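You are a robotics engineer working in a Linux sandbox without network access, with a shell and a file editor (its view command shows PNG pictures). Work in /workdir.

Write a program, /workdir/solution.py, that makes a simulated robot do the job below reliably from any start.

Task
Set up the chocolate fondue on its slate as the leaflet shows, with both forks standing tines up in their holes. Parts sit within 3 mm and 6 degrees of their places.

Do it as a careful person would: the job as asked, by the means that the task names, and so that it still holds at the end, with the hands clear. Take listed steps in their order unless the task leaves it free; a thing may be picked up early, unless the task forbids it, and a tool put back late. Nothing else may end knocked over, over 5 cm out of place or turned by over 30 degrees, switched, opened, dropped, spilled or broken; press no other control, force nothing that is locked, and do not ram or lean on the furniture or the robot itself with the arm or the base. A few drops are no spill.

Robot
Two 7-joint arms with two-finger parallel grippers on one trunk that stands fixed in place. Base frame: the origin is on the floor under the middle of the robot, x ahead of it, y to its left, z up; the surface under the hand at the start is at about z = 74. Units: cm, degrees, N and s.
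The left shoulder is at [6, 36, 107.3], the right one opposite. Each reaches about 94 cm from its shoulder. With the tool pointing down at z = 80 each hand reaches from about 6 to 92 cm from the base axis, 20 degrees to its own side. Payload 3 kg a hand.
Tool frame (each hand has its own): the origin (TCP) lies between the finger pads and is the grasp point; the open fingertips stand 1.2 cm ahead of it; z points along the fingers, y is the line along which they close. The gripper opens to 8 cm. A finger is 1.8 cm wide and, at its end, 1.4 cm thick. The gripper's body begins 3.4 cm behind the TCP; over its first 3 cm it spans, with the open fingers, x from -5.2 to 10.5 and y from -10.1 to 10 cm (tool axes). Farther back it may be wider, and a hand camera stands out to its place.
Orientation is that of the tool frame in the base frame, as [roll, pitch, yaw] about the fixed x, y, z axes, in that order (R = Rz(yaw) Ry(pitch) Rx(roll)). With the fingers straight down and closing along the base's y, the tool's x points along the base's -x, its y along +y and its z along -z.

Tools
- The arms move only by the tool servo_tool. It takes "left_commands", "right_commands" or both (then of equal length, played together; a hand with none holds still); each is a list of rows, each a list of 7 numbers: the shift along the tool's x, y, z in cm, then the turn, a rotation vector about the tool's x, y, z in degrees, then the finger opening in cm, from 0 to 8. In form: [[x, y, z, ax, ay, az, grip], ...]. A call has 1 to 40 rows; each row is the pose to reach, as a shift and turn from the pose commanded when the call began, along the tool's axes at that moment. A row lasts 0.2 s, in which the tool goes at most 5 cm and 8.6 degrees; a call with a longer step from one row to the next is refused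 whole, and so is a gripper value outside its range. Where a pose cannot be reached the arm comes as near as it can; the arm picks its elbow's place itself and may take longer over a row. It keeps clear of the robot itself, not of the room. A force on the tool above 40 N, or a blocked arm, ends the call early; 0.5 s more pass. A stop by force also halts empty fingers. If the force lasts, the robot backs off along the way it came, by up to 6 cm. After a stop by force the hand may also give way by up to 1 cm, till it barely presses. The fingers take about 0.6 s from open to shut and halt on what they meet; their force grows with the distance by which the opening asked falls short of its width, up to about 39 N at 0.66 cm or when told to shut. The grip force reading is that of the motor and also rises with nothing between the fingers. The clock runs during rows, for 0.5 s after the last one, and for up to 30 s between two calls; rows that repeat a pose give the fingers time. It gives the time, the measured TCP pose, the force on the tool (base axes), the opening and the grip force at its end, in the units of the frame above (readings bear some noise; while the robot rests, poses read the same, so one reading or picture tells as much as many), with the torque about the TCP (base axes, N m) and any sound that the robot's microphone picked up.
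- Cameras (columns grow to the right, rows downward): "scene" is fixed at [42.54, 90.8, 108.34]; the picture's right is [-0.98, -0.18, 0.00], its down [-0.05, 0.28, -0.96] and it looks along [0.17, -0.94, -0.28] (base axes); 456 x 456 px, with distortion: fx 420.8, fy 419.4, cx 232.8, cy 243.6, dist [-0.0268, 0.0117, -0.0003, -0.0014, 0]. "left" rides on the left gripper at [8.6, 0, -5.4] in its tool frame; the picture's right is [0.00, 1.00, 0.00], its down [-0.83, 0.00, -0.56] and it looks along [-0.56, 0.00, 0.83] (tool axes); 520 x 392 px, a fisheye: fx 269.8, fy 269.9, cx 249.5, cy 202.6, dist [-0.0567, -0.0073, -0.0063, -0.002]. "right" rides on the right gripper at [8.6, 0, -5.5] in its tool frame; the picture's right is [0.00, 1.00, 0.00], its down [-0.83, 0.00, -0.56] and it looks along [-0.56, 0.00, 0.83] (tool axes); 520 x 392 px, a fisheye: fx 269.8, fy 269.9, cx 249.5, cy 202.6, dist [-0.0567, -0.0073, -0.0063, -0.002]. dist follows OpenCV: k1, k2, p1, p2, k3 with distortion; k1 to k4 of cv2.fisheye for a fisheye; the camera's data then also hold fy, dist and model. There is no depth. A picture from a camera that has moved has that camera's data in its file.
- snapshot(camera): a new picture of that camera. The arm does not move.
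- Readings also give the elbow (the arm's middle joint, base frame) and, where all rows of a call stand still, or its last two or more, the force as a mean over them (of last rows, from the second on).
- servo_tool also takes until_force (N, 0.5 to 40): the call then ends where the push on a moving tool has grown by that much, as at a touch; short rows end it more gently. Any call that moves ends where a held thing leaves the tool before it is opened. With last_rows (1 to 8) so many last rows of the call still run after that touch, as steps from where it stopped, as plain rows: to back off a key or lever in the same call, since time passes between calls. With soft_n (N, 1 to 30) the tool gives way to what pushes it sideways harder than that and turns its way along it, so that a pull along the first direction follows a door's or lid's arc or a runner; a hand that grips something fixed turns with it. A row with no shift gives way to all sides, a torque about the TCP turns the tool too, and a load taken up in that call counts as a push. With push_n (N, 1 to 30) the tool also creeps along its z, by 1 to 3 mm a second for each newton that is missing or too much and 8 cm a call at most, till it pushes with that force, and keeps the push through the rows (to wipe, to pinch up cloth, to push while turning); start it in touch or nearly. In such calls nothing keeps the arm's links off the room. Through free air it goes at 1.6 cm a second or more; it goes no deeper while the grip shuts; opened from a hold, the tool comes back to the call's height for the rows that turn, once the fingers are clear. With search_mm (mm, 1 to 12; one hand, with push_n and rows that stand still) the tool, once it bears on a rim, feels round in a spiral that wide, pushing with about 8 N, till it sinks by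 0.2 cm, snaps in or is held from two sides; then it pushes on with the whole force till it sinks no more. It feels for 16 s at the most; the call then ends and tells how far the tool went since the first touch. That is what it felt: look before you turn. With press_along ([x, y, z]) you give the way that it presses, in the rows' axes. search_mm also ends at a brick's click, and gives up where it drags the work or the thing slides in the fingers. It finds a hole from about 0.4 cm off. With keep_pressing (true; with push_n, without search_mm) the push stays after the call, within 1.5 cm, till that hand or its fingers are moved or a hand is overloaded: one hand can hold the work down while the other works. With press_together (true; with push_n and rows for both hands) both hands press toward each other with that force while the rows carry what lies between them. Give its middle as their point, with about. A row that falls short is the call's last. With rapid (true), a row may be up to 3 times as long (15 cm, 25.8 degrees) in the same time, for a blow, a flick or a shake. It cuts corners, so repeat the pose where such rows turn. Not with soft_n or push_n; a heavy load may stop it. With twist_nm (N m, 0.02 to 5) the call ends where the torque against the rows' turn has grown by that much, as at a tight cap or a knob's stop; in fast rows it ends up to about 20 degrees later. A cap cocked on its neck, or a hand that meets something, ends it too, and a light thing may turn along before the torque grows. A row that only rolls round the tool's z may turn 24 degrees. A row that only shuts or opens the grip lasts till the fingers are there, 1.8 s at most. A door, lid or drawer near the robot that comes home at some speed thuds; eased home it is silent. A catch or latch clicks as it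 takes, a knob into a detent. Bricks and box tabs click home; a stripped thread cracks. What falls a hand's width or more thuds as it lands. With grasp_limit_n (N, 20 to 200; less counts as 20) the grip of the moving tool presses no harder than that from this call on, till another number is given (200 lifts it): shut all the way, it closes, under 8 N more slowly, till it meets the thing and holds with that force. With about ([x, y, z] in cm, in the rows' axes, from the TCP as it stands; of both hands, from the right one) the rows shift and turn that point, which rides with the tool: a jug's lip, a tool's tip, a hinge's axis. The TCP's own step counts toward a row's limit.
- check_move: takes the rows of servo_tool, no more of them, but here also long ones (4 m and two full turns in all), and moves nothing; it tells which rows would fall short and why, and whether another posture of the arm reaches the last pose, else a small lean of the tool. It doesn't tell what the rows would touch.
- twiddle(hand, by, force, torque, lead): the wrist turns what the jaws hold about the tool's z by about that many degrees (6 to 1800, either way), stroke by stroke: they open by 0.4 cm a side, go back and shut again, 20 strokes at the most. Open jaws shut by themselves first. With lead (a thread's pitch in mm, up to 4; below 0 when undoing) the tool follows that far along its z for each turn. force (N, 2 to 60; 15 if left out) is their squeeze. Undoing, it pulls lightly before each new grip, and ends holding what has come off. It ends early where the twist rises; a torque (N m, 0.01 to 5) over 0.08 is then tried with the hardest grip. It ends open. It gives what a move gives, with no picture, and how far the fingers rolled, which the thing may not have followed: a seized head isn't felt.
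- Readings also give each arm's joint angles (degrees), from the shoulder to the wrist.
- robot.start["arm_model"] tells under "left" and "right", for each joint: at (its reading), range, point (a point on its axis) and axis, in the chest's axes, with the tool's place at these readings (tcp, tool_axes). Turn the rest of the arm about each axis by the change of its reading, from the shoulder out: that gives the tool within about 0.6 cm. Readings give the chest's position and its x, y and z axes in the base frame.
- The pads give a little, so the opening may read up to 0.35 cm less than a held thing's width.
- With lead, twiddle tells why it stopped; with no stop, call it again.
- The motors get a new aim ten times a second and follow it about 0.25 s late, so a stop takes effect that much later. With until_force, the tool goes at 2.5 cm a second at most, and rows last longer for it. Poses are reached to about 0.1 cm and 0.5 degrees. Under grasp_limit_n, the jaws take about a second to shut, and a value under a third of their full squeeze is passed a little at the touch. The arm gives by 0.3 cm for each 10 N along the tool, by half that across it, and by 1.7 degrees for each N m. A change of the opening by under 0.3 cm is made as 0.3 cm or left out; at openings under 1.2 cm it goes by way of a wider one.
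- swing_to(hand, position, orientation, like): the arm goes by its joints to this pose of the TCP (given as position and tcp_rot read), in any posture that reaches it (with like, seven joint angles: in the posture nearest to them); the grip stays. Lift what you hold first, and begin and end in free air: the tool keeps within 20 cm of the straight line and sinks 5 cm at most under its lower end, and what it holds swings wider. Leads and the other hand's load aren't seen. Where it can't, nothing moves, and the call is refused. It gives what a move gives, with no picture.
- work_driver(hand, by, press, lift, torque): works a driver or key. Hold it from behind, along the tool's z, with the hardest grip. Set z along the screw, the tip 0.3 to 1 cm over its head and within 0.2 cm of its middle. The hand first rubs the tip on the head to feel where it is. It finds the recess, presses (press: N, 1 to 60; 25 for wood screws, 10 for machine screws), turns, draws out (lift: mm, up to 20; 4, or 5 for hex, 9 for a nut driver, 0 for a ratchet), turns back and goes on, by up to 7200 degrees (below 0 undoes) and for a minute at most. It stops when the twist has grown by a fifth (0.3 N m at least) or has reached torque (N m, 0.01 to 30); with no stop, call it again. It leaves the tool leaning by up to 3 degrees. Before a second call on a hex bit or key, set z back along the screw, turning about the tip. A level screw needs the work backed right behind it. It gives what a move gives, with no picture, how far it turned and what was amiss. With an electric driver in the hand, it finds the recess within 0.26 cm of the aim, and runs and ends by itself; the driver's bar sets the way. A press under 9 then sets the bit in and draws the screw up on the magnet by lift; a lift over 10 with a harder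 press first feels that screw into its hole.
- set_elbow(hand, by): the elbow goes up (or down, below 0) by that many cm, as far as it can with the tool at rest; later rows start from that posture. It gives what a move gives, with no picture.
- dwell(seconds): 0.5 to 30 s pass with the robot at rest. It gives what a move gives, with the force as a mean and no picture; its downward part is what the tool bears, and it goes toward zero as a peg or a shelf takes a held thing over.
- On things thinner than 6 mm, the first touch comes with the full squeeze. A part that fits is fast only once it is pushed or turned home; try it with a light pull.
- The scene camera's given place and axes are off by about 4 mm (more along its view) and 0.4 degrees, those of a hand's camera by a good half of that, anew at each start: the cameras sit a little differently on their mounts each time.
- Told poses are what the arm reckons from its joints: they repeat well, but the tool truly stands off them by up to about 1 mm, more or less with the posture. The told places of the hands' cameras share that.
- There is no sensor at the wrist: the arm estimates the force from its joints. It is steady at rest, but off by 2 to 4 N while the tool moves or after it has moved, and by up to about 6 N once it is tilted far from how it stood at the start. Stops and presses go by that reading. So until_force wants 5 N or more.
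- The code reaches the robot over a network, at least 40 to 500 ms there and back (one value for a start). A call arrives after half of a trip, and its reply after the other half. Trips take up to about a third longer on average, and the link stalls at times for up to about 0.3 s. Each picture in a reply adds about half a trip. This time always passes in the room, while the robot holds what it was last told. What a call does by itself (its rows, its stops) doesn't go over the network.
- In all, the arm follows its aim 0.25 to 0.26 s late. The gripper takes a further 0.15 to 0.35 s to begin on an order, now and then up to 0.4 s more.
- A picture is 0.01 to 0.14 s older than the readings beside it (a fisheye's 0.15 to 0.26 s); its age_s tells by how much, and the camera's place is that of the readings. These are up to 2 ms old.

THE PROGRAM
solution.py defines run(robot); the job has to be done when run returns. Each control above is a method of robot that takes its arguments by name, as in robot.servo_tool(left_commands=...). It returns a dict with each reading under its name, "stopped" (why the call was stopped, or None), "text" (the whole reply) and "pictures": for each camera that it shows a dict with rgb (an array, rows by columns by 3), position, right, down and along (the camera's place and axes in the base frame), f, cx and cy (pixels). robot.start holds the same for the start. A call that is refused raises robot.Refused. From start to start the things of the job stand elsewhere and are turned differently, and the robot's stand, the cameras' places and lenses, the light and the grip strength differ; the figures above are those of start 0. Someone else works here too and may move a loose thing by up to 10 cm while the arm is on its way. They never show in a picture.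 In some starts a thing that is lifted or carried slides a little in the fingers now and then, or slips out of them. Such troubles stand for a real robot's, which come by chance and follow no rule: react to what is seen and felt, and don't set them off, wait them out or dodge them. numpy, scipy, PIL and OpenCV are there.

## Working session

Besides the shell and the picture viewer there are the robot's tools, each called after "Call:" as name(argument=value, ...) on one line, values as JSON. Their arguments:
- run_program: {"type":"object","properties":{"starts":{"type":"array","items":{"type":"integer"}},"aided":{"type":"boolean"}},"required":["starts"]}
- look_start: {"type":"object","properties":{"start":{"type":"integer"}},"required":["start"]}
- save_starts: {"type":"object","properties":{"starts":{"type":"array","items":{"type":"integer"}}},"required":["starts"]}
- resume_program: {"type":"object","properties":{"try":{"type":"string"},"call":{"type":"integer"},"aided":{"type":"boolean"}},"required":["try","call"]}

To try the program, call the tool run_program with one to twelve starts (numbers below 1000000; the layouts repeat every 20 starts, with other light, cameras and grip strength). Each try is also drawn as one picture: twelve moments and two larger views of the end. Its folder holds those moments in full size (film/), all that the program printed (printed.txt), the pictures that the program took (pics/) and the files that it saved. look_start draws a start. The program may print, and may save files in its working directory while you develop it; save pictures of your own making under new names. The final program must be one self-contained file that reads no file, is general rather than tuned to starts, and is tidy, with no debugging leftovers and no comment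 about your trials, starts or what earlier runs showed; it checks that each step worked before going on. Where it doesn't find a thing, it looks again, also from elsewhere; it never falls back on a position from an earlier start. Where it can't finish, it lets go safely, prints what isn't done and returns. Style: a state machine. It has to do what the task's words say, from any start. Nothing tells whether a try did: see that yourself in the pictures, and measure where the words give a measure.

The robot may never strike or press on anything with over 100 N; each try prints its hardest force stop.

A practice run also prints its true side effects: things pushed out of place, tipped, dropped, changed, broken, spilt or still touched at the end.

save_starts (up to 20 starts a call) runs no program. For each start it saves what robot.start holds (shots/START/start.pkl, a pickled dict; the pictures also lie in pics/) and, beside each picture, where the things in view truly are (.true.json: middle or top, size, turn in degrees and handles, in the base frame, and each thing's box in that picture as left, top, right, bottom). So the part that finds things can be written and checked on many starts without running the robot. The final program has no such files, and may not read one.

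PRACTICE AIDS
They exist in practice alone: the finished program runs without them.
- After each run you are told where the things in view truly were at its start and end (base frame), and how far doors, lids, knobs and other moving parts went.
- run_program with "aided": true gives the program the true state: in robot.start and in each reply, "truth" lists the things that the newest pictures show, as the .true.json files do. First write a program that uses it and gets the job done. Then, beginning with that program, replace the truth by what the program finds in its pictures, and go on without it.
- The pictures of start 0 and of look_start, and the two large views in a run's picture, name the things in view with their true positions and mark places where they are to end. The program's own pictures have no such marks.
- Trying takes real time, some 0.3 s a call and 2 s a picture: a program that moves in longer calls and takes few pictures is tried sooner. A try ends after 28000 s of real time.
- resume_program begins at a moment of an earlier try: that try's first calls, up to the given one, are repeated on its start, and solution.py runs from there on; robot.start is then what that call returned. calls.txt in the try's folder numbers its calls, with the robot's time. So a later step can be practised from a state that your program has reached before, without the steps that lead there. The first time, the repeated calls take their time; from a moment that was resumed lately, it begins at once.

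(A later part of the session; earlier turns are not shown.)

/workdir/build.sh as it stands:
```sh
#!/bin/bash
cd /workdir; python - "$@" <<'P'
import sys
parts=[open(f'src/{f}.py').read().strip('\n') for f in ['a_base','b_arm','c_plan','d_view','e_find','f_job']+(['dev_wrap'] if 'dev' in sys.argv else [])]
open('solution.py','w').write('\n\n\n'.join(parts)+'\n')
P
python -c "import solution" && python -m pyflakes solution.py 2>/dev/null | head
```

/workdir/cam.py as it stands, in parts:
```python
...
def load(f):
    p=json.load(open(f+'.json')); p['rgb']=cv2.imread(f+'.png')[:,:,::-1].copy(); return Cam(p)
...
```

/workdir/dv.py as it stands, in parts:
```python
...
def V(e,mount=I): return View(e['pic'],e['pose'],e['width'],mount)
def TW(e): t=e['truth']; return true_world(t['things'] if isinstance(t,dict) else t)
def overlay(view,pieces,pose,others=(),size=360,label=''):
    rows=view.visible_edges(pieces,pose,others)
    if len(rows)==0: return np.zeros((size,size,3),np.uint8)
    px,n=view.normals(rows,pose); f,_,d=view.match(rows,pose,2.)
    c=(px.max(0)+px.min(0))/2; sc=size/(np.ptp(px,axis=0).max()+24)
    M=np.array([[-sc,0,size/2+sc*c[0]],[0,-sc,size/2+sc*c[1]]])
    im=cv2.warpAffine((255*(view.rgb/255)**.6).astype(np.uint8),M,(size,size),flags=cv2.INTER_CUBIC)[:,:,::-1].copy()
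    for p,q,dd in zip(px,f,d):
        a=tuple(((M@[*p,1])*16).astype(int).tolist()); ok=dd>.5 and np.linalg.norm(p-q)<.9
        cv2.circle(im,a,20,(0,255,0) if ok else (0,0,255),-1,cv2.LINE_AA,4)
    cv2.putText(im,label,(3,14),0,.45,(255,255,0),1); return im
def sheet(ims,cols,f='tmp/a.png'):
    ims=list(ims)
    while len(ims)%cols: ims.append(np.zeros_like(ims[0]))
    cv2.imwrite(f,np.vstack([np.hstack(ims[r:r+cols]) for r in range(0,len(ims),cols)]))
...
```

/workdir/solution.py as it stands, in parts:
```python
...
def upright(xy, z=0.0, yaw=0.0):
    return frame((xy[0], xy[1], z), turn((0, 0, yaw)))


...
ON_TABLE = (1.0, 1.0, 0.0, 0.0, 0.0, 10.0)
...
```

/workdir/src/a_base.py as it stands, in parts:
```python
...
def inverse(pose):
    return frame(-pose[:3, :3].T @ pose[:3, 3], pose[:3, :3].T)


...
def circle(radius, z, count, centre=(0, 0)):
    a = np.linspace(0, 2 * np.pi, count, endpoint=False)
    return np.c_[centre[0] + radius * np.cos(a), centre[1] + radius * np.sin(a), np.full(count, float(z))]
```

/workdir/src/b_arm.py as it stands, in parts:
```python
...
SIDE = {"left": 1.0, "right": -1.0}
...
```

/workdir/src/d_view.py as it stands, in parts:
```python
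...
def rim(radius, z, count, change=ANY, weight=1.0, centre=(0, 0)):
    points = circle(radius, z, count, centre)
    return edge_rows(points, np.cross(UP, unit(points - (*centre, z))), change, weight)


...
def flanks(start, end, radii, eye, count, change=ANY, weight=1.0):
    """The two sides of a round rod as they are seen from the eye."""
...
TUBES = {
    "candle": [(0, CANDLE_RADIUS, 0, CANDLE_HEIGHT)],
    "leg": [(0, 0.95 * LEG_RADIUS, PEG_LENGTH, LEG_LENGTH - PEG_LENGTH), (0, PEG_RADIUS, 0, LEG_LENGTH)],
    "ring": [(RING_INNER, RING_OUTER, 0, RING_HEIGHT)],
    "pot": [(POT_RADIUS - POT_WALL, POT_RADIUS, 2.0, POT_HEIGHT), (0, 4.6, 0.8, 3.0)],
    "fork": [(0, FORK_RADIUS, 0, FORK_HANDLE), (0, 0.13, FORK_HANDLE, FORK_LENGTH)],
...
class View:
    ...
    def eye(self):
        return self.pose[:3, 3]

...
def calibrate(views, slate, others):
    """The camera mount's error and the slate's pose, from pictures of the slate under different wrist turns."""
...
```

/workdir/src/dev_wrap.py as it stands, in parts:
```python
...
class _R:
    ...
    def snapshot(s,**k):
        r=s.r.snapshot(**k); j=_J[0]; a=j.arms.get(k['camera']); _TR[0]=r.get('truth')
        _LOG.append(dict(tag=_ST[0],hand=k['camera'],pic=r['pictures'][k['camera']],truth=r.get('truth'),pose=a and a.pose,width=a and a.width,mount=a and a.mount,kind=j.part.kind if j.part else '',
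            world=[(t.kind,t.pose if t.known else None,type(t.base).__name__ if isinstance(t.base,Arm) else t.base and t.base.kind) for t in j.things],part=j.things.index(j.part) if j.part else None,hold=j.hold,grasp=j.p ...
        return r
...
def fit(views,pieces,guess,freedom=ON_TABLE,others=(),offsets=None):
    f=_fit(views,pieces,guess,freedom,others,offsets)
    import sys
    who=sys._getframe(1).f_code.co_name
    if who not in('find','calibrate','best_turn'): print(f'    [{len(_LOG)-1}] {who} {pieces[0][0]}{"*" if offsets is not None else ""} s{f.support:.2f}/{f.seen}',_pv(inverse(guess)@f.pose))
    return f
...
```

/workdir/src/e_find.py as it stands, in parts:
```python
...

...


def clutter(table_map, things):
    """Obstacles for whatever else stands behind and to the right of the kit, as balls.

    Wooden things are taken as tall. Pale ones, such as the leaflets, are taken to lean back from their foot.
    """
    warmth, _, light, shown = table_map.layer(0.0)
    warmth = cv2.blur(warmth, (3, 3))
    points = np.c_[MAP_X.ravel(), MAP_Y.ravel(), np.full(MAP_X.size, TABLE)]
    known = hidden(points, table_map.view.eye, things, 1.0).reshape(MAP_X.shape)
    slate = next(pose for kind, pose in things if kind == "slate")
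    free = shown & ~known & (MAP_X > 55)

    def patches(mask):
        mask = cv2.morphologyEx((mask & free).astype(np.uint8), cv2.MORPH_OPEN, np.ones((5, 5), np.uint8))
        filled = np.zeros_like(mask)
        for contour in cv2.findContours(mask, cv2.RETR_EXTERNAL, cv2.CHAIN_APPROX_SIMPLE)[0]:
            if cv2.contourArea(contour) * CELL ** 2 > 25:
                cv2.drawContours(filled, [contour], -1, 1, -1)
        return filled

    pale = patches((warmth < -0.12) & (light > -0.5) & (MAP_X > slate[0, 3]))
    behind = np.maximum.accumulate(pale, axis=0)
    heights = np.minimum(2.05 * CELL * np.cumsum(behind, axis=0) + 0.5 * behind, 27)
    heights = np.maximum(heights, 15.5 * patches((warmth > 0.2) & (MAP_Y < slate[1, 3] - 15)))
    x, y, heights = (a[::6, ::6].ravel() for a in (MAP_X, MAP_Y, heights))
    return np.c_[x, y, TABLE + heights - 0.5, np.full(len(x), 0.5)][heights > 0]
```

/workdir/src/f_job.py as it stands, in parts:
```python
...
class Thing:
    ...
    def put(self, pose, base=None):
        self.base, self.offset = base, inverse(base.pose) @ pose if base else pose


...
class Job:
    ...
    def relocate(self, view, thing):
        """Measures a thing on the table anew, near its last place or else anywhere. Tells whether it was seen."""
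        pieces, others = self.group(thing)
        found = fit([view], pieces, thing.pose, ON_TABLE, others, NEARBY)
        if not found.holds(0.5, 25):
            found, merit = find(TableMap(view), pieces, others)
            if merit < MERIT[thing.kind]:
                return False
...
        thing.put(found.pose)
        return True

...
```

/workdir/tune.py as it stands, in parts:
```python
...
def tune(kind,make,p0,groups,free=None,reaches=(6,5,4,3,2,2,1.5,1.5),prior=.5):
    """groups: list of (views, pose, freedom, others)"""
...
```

```bash
cd /workdir && python - <<'E'
def sub(f,a,b):
    s=open(f).read(); assert a in s,(f,a); open(f,'w').write(s.replace(a,b))
sub('src/f_job.py','''                return False
        thing.put(found.pose)
''','''                return False
        if thing.kind == "ring":
            found = best_turn(view, pieces, found.pose, others)
        thing.put(found.pose)
''')
sub('src/e_find.py','''def clutter(''','''def best_turn(view, pieces, pose, others):
    """The ring's fit under the turn at which its three holes match best."""
    fits = [fit([view], pieces, pose @ upright((0, 0), 0, angle), ON_TABLE, others) for angle in range(-60, 60, 4)]
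    return max(fits, key=lambda found: found.support)


def clutter(''')
sub('src/dev_wrap.py',"('find','calibrate')","('find','calibrate','best_turn')")
E
./build.sh dev; wc -l solution.py
```

```text
1377 solution.py
```

Call:
run_program(starts=[2,0], aided=true)

```text
start 2: the program ran to its end; ended at 269 s after 133 calls; force stops 0; side effects: none; picture: runs/006_start2/film.png
truly, at the start (base frame, cm): fondue slate middle [65.0, 0.8, 75.0], turned -79.0 degrees; warmer leg middle [63.7, -17.6, 79.6], turned -106.0 degrees; warmer leg middle [62.2, -23.0, 79.6], turned -106.0 degrees; warmer leg middle [57.7, -18.8, 79.6], turned -106.0 degrees; fondue fork middle [69.0, -19.2, 83.3], turned -106.0 degrees; fondue fork middle [67.4, -24.5, 83.3], turned -106.0 degrees; warmer candle middle [50.7, -8.4, 74.9], turned 14.0 degrees; warmer ring middle [50.7, 24.4, 74.5], turned -112.0 degrees; fondue pot middle [70.3, 21.9, 76.9], turned -175.0 degrees; fork holder middle [62.9, -20.3, 75.3], turned -106.0 degrees; grooved post middle [66.0, -42.4, 82.1], turned 90.0 degrees; grooved post middle [71.0, -38.4, 82.1], turned 180.0 degrees; fondue leaflet middle [92.8, 6.4, 87.3], turned -89.0 degrees; grooved post middle [76.0, -42.4, 82.1], turned 90.0 degrees; grooved post middle [81.0, -38.4, 82.1], turned 90.0 degrees; post holder middle [73.5, -40.4, 75.2], turned -90.0 degrees
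truly, at the end (base frame, cm): fondue slate middle [65.0, 0.8, 75.0], turned -79.0 degrees; warmer leg middle [63.5, 8.8, 79.0], turned -139.0 degrees; warmer leg middle [60.8, 1.2, 79.0], turned 176.0 degrees; warmer leg middle [68.7, 2.7, 79.0], turned -126.0 degrees; fondue fork middle [69.0, -19.2, 83.3], turned -106.0 degrees; fondue fork middle [67.4, -24.6, 83.3], turned -106.0 degrees; warmer candle middle [64.4, 4.2, 76.3], turned 28.0 degrees; warmer ring middle [50.7, 17.8, 74.5], turned -107.0 degrees; fondue pot middle [70.3, 21.9, 76.9], turned -175.0 degrees; grooved post middle [66.0, -42.4, 82.1], turned 90.0 degrees; grooved post middle [71.0, -38.4, 82.1], turned 180.0 degrees; fork holder middle [62.9, -20.3, 75.3], turned -106.0 degrees; chimney cap middle [63.3, -51.8, 75.0], turned -90.0 degrees; grooved post middle [76.0, -42.4, 82.1], turned 90.0 degrees
leg s0.89/63 [ 0.02 -0.01  0.02  0.1  -0.05 -0.  ]
    truth [([63.5, 8.8, 79.0], -139.0, 0, [75.1, 82.9])] [63.47  8.7  75.1 ]
choose leg 2 t192.4
    plan left [ 62.14 -23.11  75.7 ] [-16.38  15.     0.  ] [-94.12  15.     0.  ] 2.9
approach leg 3 t192.4
    [27] relocate holder* s0.88/237 [-0.03 -0.01  0.    0.    0.    0.08]
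    [28] relocate holder* s0.91/200 [-0.02 -0.03  0.    0.    0.   -0.01]
grasp leg 3 t200.8
    width 1.4
lift leg 3 t212.9
    [29] measure_hold leg s0.79/59 [-0.01 -0.02 -0.02 -0.12  0.09  0.09]
    [29] measure_hold leg* s0.76/61 [-0.07 -0.03  0.01 -0.12  0.76  0.21]
carry leg 3 t215.0
align leg 3 t221.5
    [30] measure_hold leg s0.78/64 [-0.01 -0.03  0.01 -0.06 -0.23  0.03]
    [30] measure_hold leg* s0.74/63 [-0.37 -0.04  0.23 -0.15  3.24  0.26]
    [30] measure_slate slate s0.90/136 [ 0.   -0.03 -0.    0.   -0.01  0.03]
    [31] measure_hold leg s0.81/58 [-0.04 -0.02 -0.02 -0.12 -0.1   0.09]
    [31] measure_hold leg* s0.62/63 [-0.61 -0.02  0.33 -0.1   5.77  0.17]
    [31] measure_slate slate s0.90/113 [ 0.    0.    0.03  0.01 -0.01 -0.08]
    truth [([60.9, 1.3, 80.5], 176.0, 0, [76.6, 84.4])] [60.84  1.16 75.1 ]
insert leg 3 t224.1
    lower True [ 0.01 -0.01  1.14] -> [ 0.03 -0.01  0.03] [1.2, -0.5, -1.4]
release leg 3 t235.3
check leg 3 t239.3
    [32] measure_slate slate s0.86/109 [ 0.03  0.01  0.01 -0.    0.    0.1 ]
    [32] check leg s0.92/63 [ 0.02 -0.02  0.03  0.33  0.11 -0.  ]
    truth [([60.8, 1.2, 79.0], 176.0, 0, [75.1, 82.9])] [60.86  1.13 75.1 ]
choose leg 3 t239.3
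    plan right [50.57 25.19 74.  ] [37.93  0.    0.  ] [70.93  0.    0.  ] 0.8
sight ring t31.0
    [33] measure_slate slate s0.87/94 [-0.05  0.11  0.    0.    0.   -0.04]
approach ring t250.0
    [34] relocate ring* s0.90/169 [ 0.12 -0.82  0.    0.    0.    0.37]
    [35] relocate ring* s0.87/160 [-0.04  0.04  0.    0.    0.    0.07]
grasp ring t258.2
    SETBACK stopped in row 11 (right hand): the force on the tool changed by as much as was asked; the commanded pose now lies on the row's line, as far along as the tool got
recover ring t262.5
RECOVER stopped in row 11 (right hand): the force on the tool changed by as much as was asked; the commanded pose now lies on the row's line, as far along as the tool got
give_up ring t262.5
park ring t262.5
Not done: ring, pot, fork 1, fork 2 (stopped in row 11 (right hand): the force on the tool changed by as much as was asked; the commanded pose now lies on the row's line, as far along as the tool got).

start 0: the program ran to its end; ended at 336 s after 203 calls; force stops 0; side effects: none; picture: runs/006_start0/film.png
truly, at the start (base frame, cm): fondue slate middle [69.2, 9.4, 75.0], turned -32.0 degrees; warmer leg middle [60.9, -7.2, 79.6], turned -75.0 degrees; warmer leg middle [62.3, -12.6, 79.6], turned -75.0 degrees; warmer leg middle [56.3, -11.3, 79.6], turned -75.0 degrees; fondue fork middle [66.3, -5.8, 83.3], turned -75.0 degrees; fondue fork middle [67.7, -11.3, 83.3], turned -75.0 degrees; warmer candle middle [47.4, 6.8, 74.9], turned 64.0 degrees; warmer ring middle [51.9, 32.3, 74.5], turned -15.0 degrees; fondue pot middle [70.8, 29.6, 76.9], turned 97.0 degrees; grooved post middle [66.0, -37.4, 82.1], turned 90.0 degrees; grooved post middle [71.0, -33.4, 82.1], turned 180.0 degrees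; fork holder middle [61.6, -9.9, 75.3], turned -75.0 degrees; grooved post middle [76.0, -37.4, 82.1], turned 90.0 degrees; grooved post middle [81.0, -33.4, 82.1], turned 90.0 degrees; post holder middle [73.5, -35.4, 75.2], turned -90.0 degrees; lamp roof middle [83.5, -22.2, 77.3], turned -92.0 degrees
truly, at the end (base frame, cm): fondue slate middle [69.2, 9.4, 75.0], turned -32.0 degrees; warmer leg middle [62.4, 13.7, 79.0], turned -152.0 degrees; warmer leg middle [66.1, 6.6, 79.0], turned 178.0 degrees; warmer leg middle [70.3, 13.4, 79.0], turned -109.0 degrees; fondue fork middle [80.2, -2.9, 75.5], turned -142.0 degrees; fondue fork middle [78.1, 7.9, 82.7], turned -32.0 degrees; warmer candle middle [66.3, 11.2, 76.3], turned 60.0 degrees; warmer ring middle [66.3, 11.3, 82.5], turned -32.0 degrees; fondue pot middle [65.1, 9.1, 85.2], turned -31.0 degrees; grooved post middle [66.0, -37.4, 82.1], turned 90.0 degrees; grooved post middle [71.0, -33.4, 82.1], turned 180.0 degrees; chimney cap middle [63.3, -46.8, 75.0], turned -90.0 degrees; grooved post middle [76.0, -37.4, 82.1], turned 90.0 degrees
04 -0.04  0.    0.    0.   -0.07]
grasp fork 1 t274.8
    width 0.2
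lift fork 1 t284.5
    [49] measure_hold fork s0.90/33 [ 0.02  0.04  0.   -0.14  0.23  0.07]
    [49] measure_hold fork* s0.93/33 [ 0.42  0.07  1.61  0.45 -9.98 -0.3 ]
carry fork 1 t286.3
align fork 1 t290.5
    [50] measure_hold fork s0.74/59 [-0.02  0.03 -0.   -0.22 -0.36  0.09]
    [50] measure_hold fork* s0.82/61 [-0.1   0.07  0.19 -0.07 -0.63  0.1 ]
    [50] measure_slate slate s0.86/83 [ 0.05 -0.01  0.   -0.   -0.   -0.03]
    [51] measure_hold fork s0.79/61 [ 0.03  0.01  0.   -0.03  0.87 -0.  ]
    [51] measure_hold fork* s0.85/61 [-0.34  0.03  0.18  0.09  2.45 -0.1 ]
    [51] measure_slate slate s0.91/72 [-0.07  0.02  0.   -0.   -0.    0.08]
    truth [([78.0, 8.0, 84.8], -32.0, 0, [76.7, 92.9])] [78.19  8.01 74.6 ]
insert fork 1 t292.2
    lower True [ 0.02 -0.02  1.65] -> [ 0.07 -0.03 -0.18] [-0.9, 1.2, -1.1]
release fork 1 t298.3
check fork 1 t301.7
    [52] measure_slate slate s0.88/78 [ 0.01 -0.03  0.   -0.   -0.   -0.01]
    [52] check fork s0.89/44 [-0.01 -0.05  0.   -0.3   0.03  0.  ]
    truth [([78.1, 7.9, 82.7], -32.0, 0, [74.6, 90.8])] [78.17  7.97 74.6 ]
choose fork 1 t301.7
    plan left [66.35 -5.75 75.2 ] [-75.65   0.     0.  ] [-32.16   0.     0.  ] 0.0
approach fork 2 t301.7
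    [53] relocate holder* s0.93/145 [-0.04  0.    0.    0.    0.    0.04]
grasp fork 2 t305.4
    width 0.2
lift fork 2 t311.7
    [54] measure_hold fork s0.62/59 [ 0.    0.02  0.   -0.17  0.04  0.  ]
    [54] measure_hold fork* s0.64/50 [ 0.32  0.06  1.5   0.1  -3.6   0.01]
carry fork 2 t313.5
align fork 2 t317.7
    [55] measure_hold fork s0.69/59 [ 0.    0.01  0.   -0.08 -0.06  0.  ]
    [55] measure_hold fork* s0.85/61 [-0.85  0.07  1.2   0.18  0.84  0.  ]
    [55] measure_slate slate s0.89/68 [ 0.06 -0.01 -0.   -0.   -0.    0.04]
    [56] measure_hold fork s0.76/61 [ 0.01  0.02 -0.    0.01  0.4  -0.1 ]
    [56] measure_hold fork* s0.82/61 [ 0.65  0.04 -0.75  0.09 -0.76 -0.35]
    [56] measure_slate slate s0.93/65 [-0.06  0.    0.    0.   -0.   -0.16]
    truth [([73.8, 2.4, 85.7], -32.0, 1, [77.6, 93.8])] [74.42  2.04 74.6 ]
insert fork 2 t319.4
    lower True [-0.06 -0.    1.67] -> [ 0.02 -0.03  0.22] [-0.5, 1.2, 1.2]
release fork 2 t328.5
check fork 2 t331.8
    [57] measure_slate slate s0.87/65 [-0.01  0.    0.    0.   -0.   -0.12]
    [57] check fork s0.03/44 [ 0.   -0.01 -0.    0.18  0.02  0.  ]
    truth [] [74.4   2.03 74.6 ]
choose fork 2 t331.8
park  t331.8
The fondue is set up.
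```

```bash
cd /workdir && grep -v "find " runs/006_start0/printed.txt | sed -n '1,14p;/choose leg 3/,/choose pot/p' | cut -c1-170; grep -n "" runs/006_start2/calls.txt | tail -14 | cut -c1-200
```

```text
look_around  t0.0
calibrate  t2.0
    mounts [-0.04  0.05 -0.16  0.01 -0.08  0.04] [ 0.02  0.01 -0.01  0.01  0.16  0.06]
choose  t39.5
    plan left [47.52  6.9  74.  ] [-45.09  -8.     0.  ] [-47.25  -8.     0.  ] 0.6
approach candle t39.5
    [8] relocate candle* s0.96/51 [-0.08 -0.05  0.    0.    0.   -0.06]
    [9] relocate candle* s0.96/51 [0.08 0.02 0.   0.   0.   1.39]
grasp candle t46.6
    width 3.67
lift candle t54.9
    [10] measure_hold candle s0.69/45 [ 0.03  0.11  0.01 -0.1  -0.32 -0.02]
    [10] measure_hold candle* s0.70/44 [-0.    0.11  0.03  0.06 -1.82  0.07]
carry candle t56.7
choose leg 3 t182.8
    plan left [51.92 32.   74.  ] [-25.87  -8.     0.  ] [-42.23  -8.     0.  ] 1.7
sight ring t182.8
    [33] measure_slate slate s0.68/122 [-0.04  0.05  0.01 -0.    0.   -0.01]
    [33] measure_slate slate* s0.68/122 [-0.04  0.05  0.01 -0.    0.   -0.01]
approach ring t187.9
    [34] relocate ring* s0.88/169 [ 0.43 -0.15  0.    0.    0.    0.37]
    [35] relocate ring* s0.92/156 [0.02 0.   0.   0.   0.   0.14]
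grasp ring t194.6
    width 2.83
lift ring t204.6
    [36] measure_hold ring s0.80/132 [-0.05  0.15  0.03 -0.37 -0.38  0.19]
    [36] measure_hold ring* s0.88/132 [-0.07  0.17  0.06 -0.09 -0.25  0.45]
carry ring t206.4
align ring t211.8
    [37] measure_hold ring s0.79/134 [-0.01  0.14  0.01 -0.25 -0.42  0.22]
    [37] measure_hold ring* s0.82/134 [-0.02  0.16  0.02 -0.11 -0.45  0.25]
    [37] measure_slate slate s0.89/42 [-0.02  0.01  0.01 -0.   -0.    0.03]
    [38] measure_hold ring s0.84/135 [-0.    0.13  0.03 -0.24 -0.19  0.38]
    [38] measure_hold ring* s0.86/135 [-0.01  0.14  0.05 -0.09 -0.21  0.42]
    [38] measure_slate slate s0.86/41 [ 0.02 -0.03  0.   -0.   -0.   -0.15]
    truth [([66.2, 11.3, 84.1], -32.0, 0, [83.5, 84.6])] [66.35 11.32 82.  ]
insert ring t213.7
    lower True [-0.04 -0.03  1.09] -> [ 0.03 -0.02  0.03] [-0.3, 2.1, -3.0]
release ring t222.5
check ring t225.9
    [39] measure_slate slate s0.67/80 [ 0.01  0.02 -0.01 -0.    0.    0.29]
    [39] measure_slate slate* s0.67/80 [ 0.01  0.02 -0.01 -0.    0.    0.29]
    [39] check ring s0.76/152 [-0.02 -0.05 -0.05 -0.09 -0.04 -0.54]
    truth [([66.3, 11.2, 82.5], -32.0, 0, [82.0, 83.0])] [66.36 11.32 82.  ]
choose ring t225.9
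    plan left [68.24 29.43 74.  ] [5.82 0.   0.  ] [-122.07    0.      0.  ] 0.4
sight pot t225.9
    [40] measure_slate slate s0.79/115 [-0.01 -0.05 -0.01  0.    0.   -0.07]
approach pot t231.1
    [41] relocate pot* s0.74/150 [0.06 0.03 0.   0.   0.   0.19]
    [42] relocate pot* s0.79/110 [-0.01 -0.    0.    0.    0.   -1.42]
grasp pot t238.8
    width 0.63
lift pot t248.9
    [43] measure_hold pot s0.54/74 [-0.01  0.02  0.02 -0.66 -0.07 -0.17]
    [43] measure_hold pot* s0.64/75 [-0.19  0.02  0.18  0.13 -0.4  -0.16]
carry pot t250.7
align pot t258.7
    [44] measure_hold pot s0.40/74 [ 0.04 -0.03 -0.01  0.03  0.34  0.86]
    [44] measure_hold pot* s0.36/74 [ 0.15  0.02 -0.16 -0.35 -0.75 -0.06]
    [44] measure_slate slate s0.77/110 [ 0.01  0.01  0.01 -0.   -0.   -0.22]
    [45] measure_hold pot s0.40/76 [ 0.04 -0.02 -0.    0.12  0.26  0.84]
    [45] measure_hold pot* s0.49/76 [ 0.19  0.07 -0.2   0.01 -1.   -0.08]
    [45] measure_slate slate s0.76/110 [-0.03 -0.02 -0.   -0.   -0.   -0.02]
    [46] measure_hold pot s0.44/76 [-0.01 -0.   -0.   -0.07 -0.07 -0.25]
    [46] measure_hold pot* s0.47/74 [-0.01  0.04 -0.04 -0.15  0.03 -0.12]
    [46] measure_slate slate s0.81/110 [ 0.04 -0.01  0.    0.   -0.    0.01]
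    truth [([65.0, 9.0, 86.3], -30.0, 2, [83.2, 89.4])] [66.34 11.26 82.5 ]
insert pot t262.1
    lower True [-0.   -0.02  0.71] -> [ 0.06 -0.03 -0.1 ] [-0.5, 0.8, -3.1]
release pot t267.2
check pot t270.6
    [47] measure_slate slate s0.72/113 [-0.02  0.05 -0.   -0.   -0.    0.16]
    [47] check pot s0.86/107 [ 0.11  0.17 -0.23  0.11 -0.1  -0.  ]
    truth [([65.1, 9.1, 85.2], -31.0, 0, [82.3, 88.0])] [66.35 11.31 82.5 ]
choose pot t270.6
120:120 232.6 s servo_tool
121:121 235.3 s servo_tool
122:122 237.2 s servo_tool
123:123 239.3 s servo_tool
124:124 239.7 s snapshot
125:125 244.9 s servo_tool
126:126 250.0 s servo_tool
127:127 250.4 s snapshot
128:128 254.5 s servo_tool
129:129 254.9 s snapshot
130:130 258.2 s servo_tool
131:131 258.6 s snapshot
132:132 262.5 s servo_tool
133:133 269.0 s servo_tool
```

View /workdir/runs/006_start0/film.png

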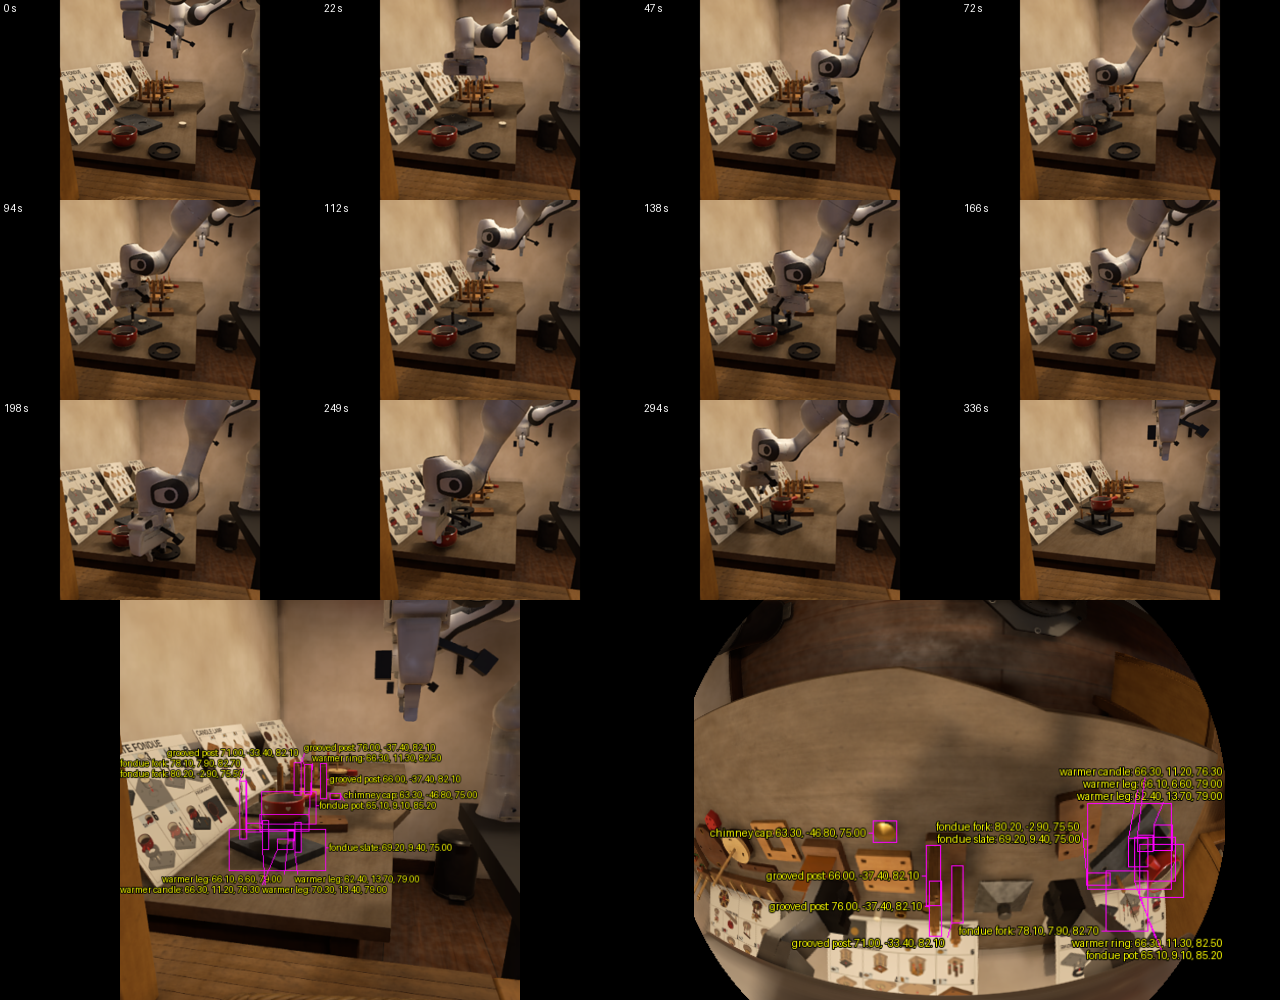

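```bash
cd /workdir && cat > solution.py <<'E'
def run(robot):
    s=robot.start
    print({k:v for k,v in s.items() if k.startswith('right_') or k in('t','stopped')})
    r=robot.snapshot(camera='right'); T=r['truth']; T=T['things'] if isinstance(T,dict) else T
    print([t for t in T if 'ring' in t['name']])
E
python - <<'E'
exec(open('dv.py').read())
L=pickle.load(open('runs/006_start0/log.pkl','rb'))
ims=[]
for k in (42,43,44,46,47,49,50,54,55,56):
    e=L[k]; v=V(e,e['mount']); kind,P,b=e['world'][e['part']]
    oth=[(a,p) for i,(a,p,_) in enumerate(e['world']) if i!=e['part']]
    ims.append(overlay(v,[(kind,I)],P,oth,size=370,label=str(k)))
sheet(ims,5)
E
```

```text
(no output)
```

Call:
resume_program(try="runs/006_start2", call=132, aided=true)

```text
start 2: the program ran to its end; ended at 264 s after 1 calls; force stops 0; side effects: none; picture: runs/007_start2/film.png
truly, at the start (base frame, cm): fondue slate middle [65.0, 0.8, 75.0], turned -79.0 degrees; warmer leg middle [63.7, -17.6, 79.6], turned -106.0 degrees; warmer leg middle [62.2, -23.0, 79.6], turned -106.0 degrees; warmer leg middle [57.7, -18.8, 79.6], turned -106.0 degrees; fondue fork middle [69.0, -19.2, 83.3], turned -106.0 degrees; fondue fork middle [67.4, -24.5, 83.3], turned -106.0 degrees; warmer candle middle [50.7, -8.4, 74.9], turned 14.0 degrees; warmer ring middle [50.7, 24.4, 74.5], turned -112.0 degrees; fondue pot middle [70.3, 21.9, 76.9], turned -175.0 degrees; fork holder middle [62.9, -20.3, 75.3], turned -106.0 degrees; grooved post middle [66.0, -42.4, 82.1], turned 90.0 degrees; grooved post middle [71.0, -38.4, 82.1], turned 180.0 degrees; fondue leaflet middle [92.8, 6.4, 87.3], turned -89.0 degrees; grooved post middle [76.0, -42.4, 82.1], turned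 90.0 degrees; grooved post middle [81.0, -38.4, 82.1], turned 90.0 degrees; post holder middle [73.5, -40.4, 75.2], turned -90.0 degrees
truly, at the end (base frame, cm): fondue slate middle [65.0, 0.8, 75.0], turned -79.0 degrees; warmer leg middle [63.5, 8.8, 79.0], turned -139.0 degrees; warmer leg middle [60.8, 1.2, 79.0], turned 176.0 degrees; warmer leg middle [68.7, 2.7, 79.0], turned -126.0 degrees; fondue fork middle [69.0, -19.2, 83.3], turned -106.0 degrees; fondue fork middle [67.4, -24.6, 83.3], turned -106.0 degrees; warmer candle middle [64.4, 4.2, 76.3], turned 28.0 degrees; warmer ring middle [50.7, 17.8, 74.5], turned -107.0 degrees; fondue pot middle [70.3, 21.9, 76.9], turned -175.0 degrees; fondue leaflet middle [92.8, 6.4, 87.3], turned -89.0 degrees; fork holder middle [62.9, -20.3, 75.3], turned -106.0 degrees
{'stopped': "stopped in row 11 (right hand): the force on the tool changed by as much as was asked; the commanded pose now lies on the row's line, as far along as the tool got", 't': 262.5, 'right_position': [53.53, 21.13, 76.29], 'right_tcp_rot': [-180.0, 0.0, -141.6], 'right_contact_force': [1.0, 0.9, 1.5], 'right_wrist_torque': [-0.07, 0.15, 0.12], 'right_gripper_width': 4.99, 'right_finger_force': 0.1, 'right_joint angles': [32.6, 62.9, 25.2, 71.5, -28.9, 51.8, 25.2], 'right_elbow': [30.71, -16.01, 115.09]}
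[{'name': 'warmer ring', 'centre': [50.7, 17.8, 74.5], 'size': [11.5, 11.7, 1.0], 'yaw': -107.0, 'tilt': 0, 'foot_top_z': [74.0, 75.0]}]
```

View /workdir/tmp/a.png

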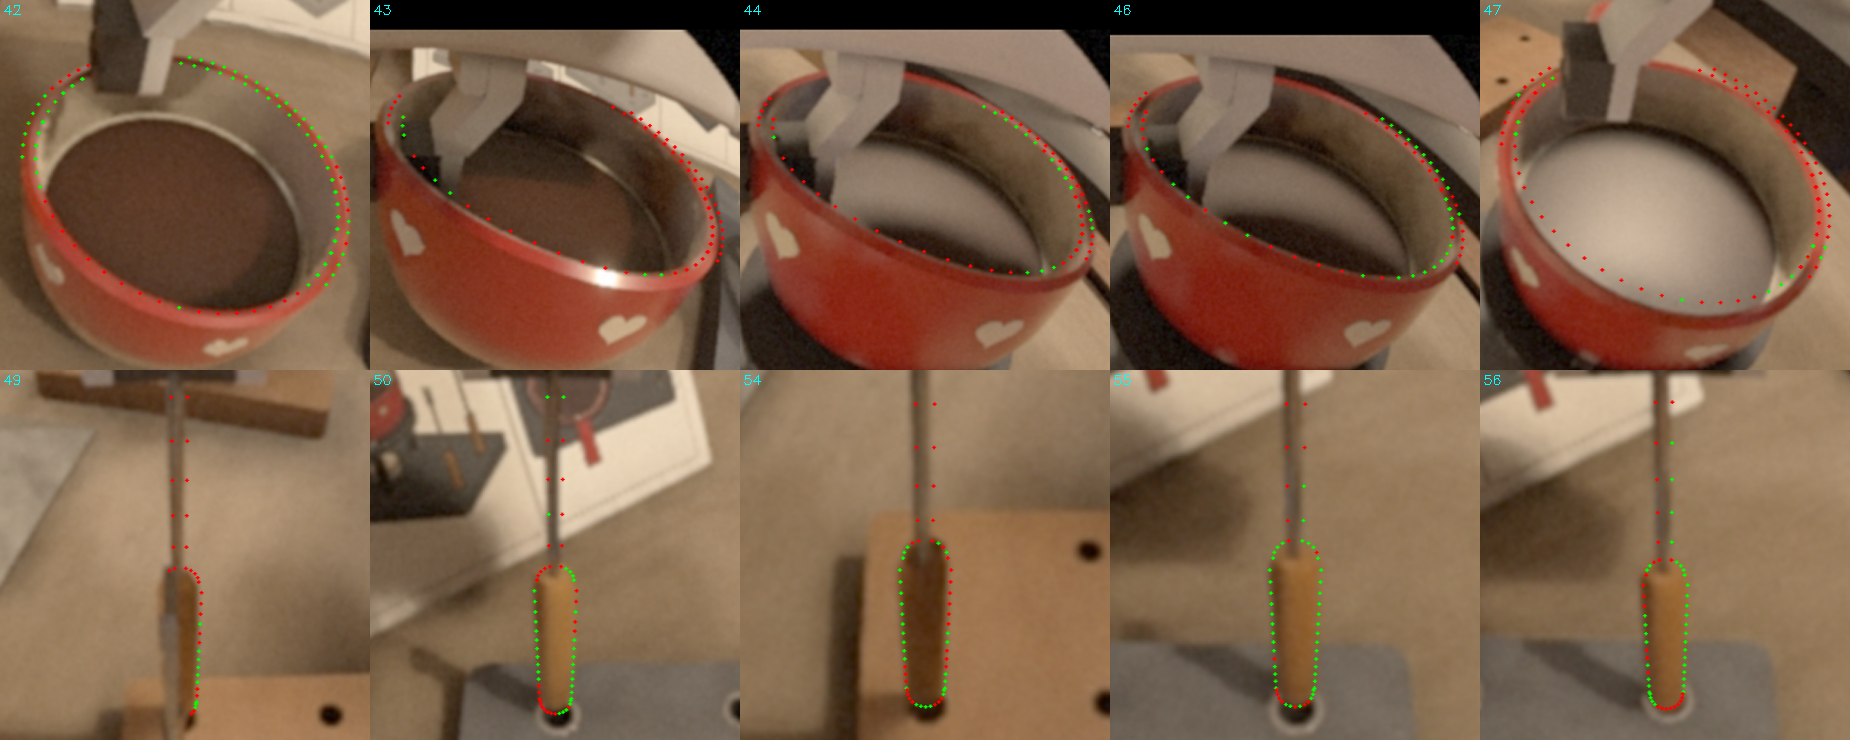

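```bash
cd /workdir && ./build.sh dev && cat > t13.py <<'E'
exec(open('tune.py').read())
L=pickle.load(open('runs/005_start2/log.pkl','rb')); K=pickle.load(open('runs/006_start0/log.pkl','rb'))
S=upright((65,.8),74,-79); M={}
for h in SIDE: M[h],_=calibrate([V(e) for e in L if e['tag']=='cal' and e['hand']==h],S,[])
W=lambda ks:[V(L[k],M[L[k]['hand']]) for k in ks]
U=lambda ks:[V(K[k],K[k]['mount']) for k in ks]
RED=np.array((.8,-.4,-.4))
def pot(eye,ro,zo,ri,zi,rn,zn,h0,h1,r0,r1):
    far=np.einsum("ij,ij->i",circle(5,0,60)[:,:2],eye[:2]-circle(5,0,60)[:,:2])<0
    near=np.einsum("ij,ij->i",circle(4.6,0,60)[:,:2],eye[:2]-circle(4.6,0,60)[:,:2])>0
    a=rim(ro,zo,60,-RED); a[:,9]=far
    b=rim(ri,zi,60,RED); b[:,9]=~near
    c=rim(rn,zn,60,RED); c[:,9]=near
    return np.vstack([a,b,c,flanks((0,-6,h0),(0,-9.7,h1),(r0,r1),eye,12,-RED)])
w=TW(L[0]); hf=(.3,.3,.3,1.5,1.5,3)
kp=lambda k:K[k]['world'][K[k]['part']][1]
TUBES['pot']=[(4.65,4.9,2,5.55),(0,4.6,.8,3)]
ims=tune('pot',pot,dict(ro=4.95,zo=5.75,ri=4.6,zi=5.7,rn=4.6,zn=5.7,h0=4.4,h1=4.5,r0=.84,r1=1.02),[(W([0,3,4,33,34]),w['pot'],(.2,.2,0,0,0,2),[]),(W([36]),L[36]['pose']@inverse(L[36]['grasp']),hf,[]),(U([41,42]),kp(42),(.2,.2,0,0,0,2),[]),(U([43]),kp(43),hf,[]),(U([44]),kp(44),hf,[]),(U([47]),upright((66.44,11.33),82.3,-31),(.2,.2,0,0,0,0),[])],reaches=(5,4,3,3,2,2,1.5,1.5))
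sheet(ims,4)
E
python t13.py
```

```text
{'ro': 4.969, 'zo': 5.762, 'ri': 4.595, 'zi': 5.699, 'rn': 4.582, 'zn': 5.65, 'h0': 4.379, 'h1': 4.516, 'r0': 0.841, 'r1': 1.016}
  off [ 0.01  0.06  0.    0.    0.   -0.48]
  off [-0.07  0.09 -0.31  0.31  0.34  1.87]
  off [0.   0.01 0.   0.   0.   0.11]
  off [ 0.59  0.28  0.2   0.43 -1.38  0.01]
  off [ 0.24  0.4   0.15  0.85 -0.69 -0.02]
  off [0.05 0.1  0.   0.   0.   0.  ]
```

View /workdir/tmp/a.png

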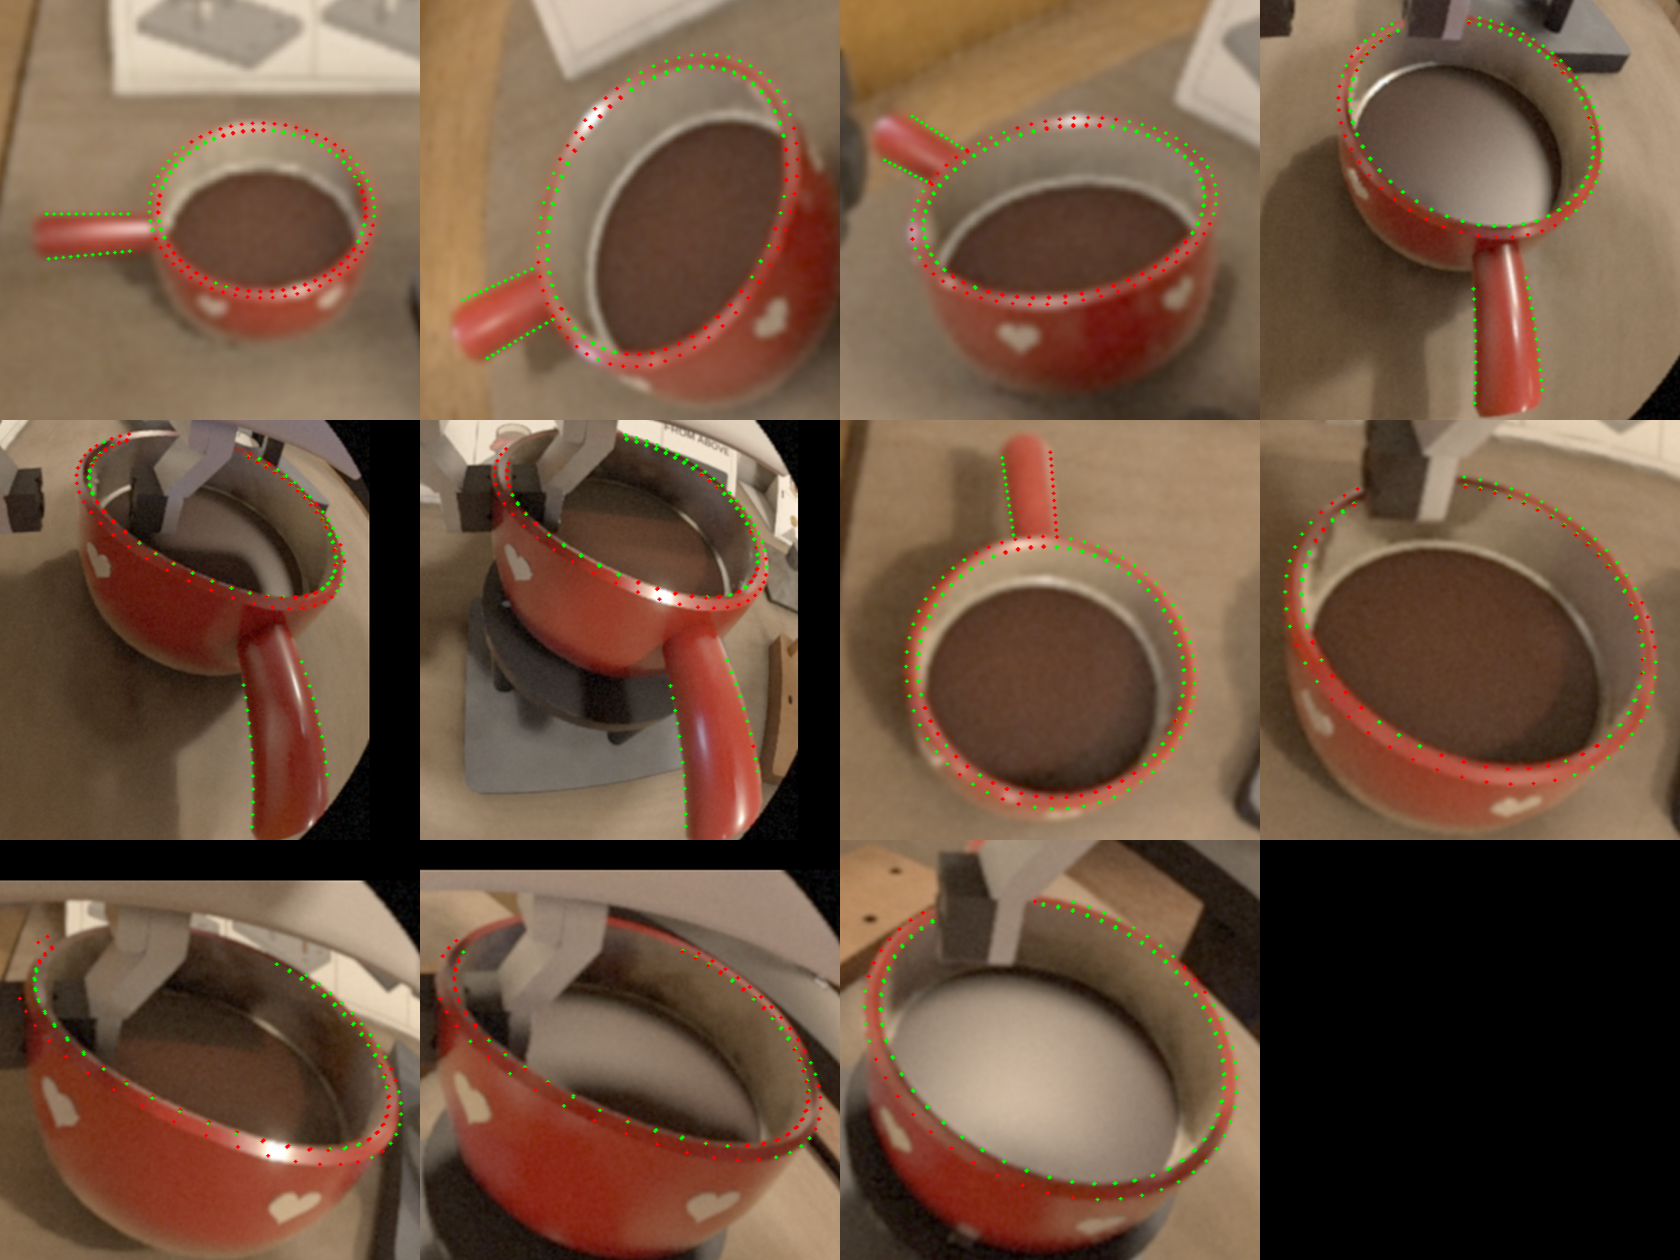

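```bash
cd /workdir && python - <<'E'
s=open('dv.py').read()
s=s.replace("    if len(rows)==0: return","    rows=rows[rows[:,9]>0]\n    if len(rows)==0: return")
s=s.replace("ok=dd>.5 and np.linalg.norm(p-q)<.9","ok=dd>.5 and np.linalg.norm(p-q)<1.2")
open('dv.py','w').write(s)
s=open('t13.py').read()
s=s.replace("h0,h1,r0,r1):","h0,h1,r0,r1,rw,rc,zc,rb):")
s=s.replace("    return np.vstack([a,b,c,","""    t=np.linspace(0,1,40)[:,None]; prof=(1-t)**2*(rw,5.0)+2*t*(1-t)*(rc,zc)+t**2*(rb,.7)
    d=rim(1,0,48,-RED); reach=d[:,:2]@eye[:2]
    k=np.argmax((prof[:,0]-reach[:,None])/(eye[2]-prof[:,1]),axis=1)
    d[:,:2]*=prof[k,:1]; d[:,2]=prof[k,1]; d[:,9]=k>0
    return np.vstack([a,b,c,d,""")
s=s.replace("r1=1.02)","r1=1.02,rw=4.9,rc=4.9,zc=1.0,rb=3.6)").replace("[(4.65,4.9,2,5.55),(0,4.6,.8,3)]","[(4.6,4.75,3.5,5.62),(0,3.6,.8,3)]").replace("reaches=(5,4","reaches=(9,7,5,4").replace("hf=(.3,.3,.3,1.5,1.5,3)","hf=(.1,.1,.1,1,1,2)")
open('t13.py','w').write(s)
E
python t13.py
```

```text
{'ro': 4.947, 'zo': 5.798, 'ri': 4.575, 'zi': 5.738, 'rn': 4.59, 'zn': 5.825, 'h0': 4.404, 'h1': 4.503, 'r0': 0.84, 'r1': 1.023, 'rw': 4.885, 'rc': 5.002, 'zc': 0.976, 'rb': 3.652}
  off [-0.03  0.01  0.    0.    0.   -0.22]
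  off [-0.18 -0.05 -0.28  0.48  0.41  2.61]
  off [0.   0.02 0.   0.   0.   0.05]
  off [ 0.29  0.04 -0.05 -0.29  0.31  0.  ]
  off [ 0.27  0.49  0.13  0.59 -0.35 -0.  ]
  off [0.09 0.16 0.   0.   0.   0.  ]
```

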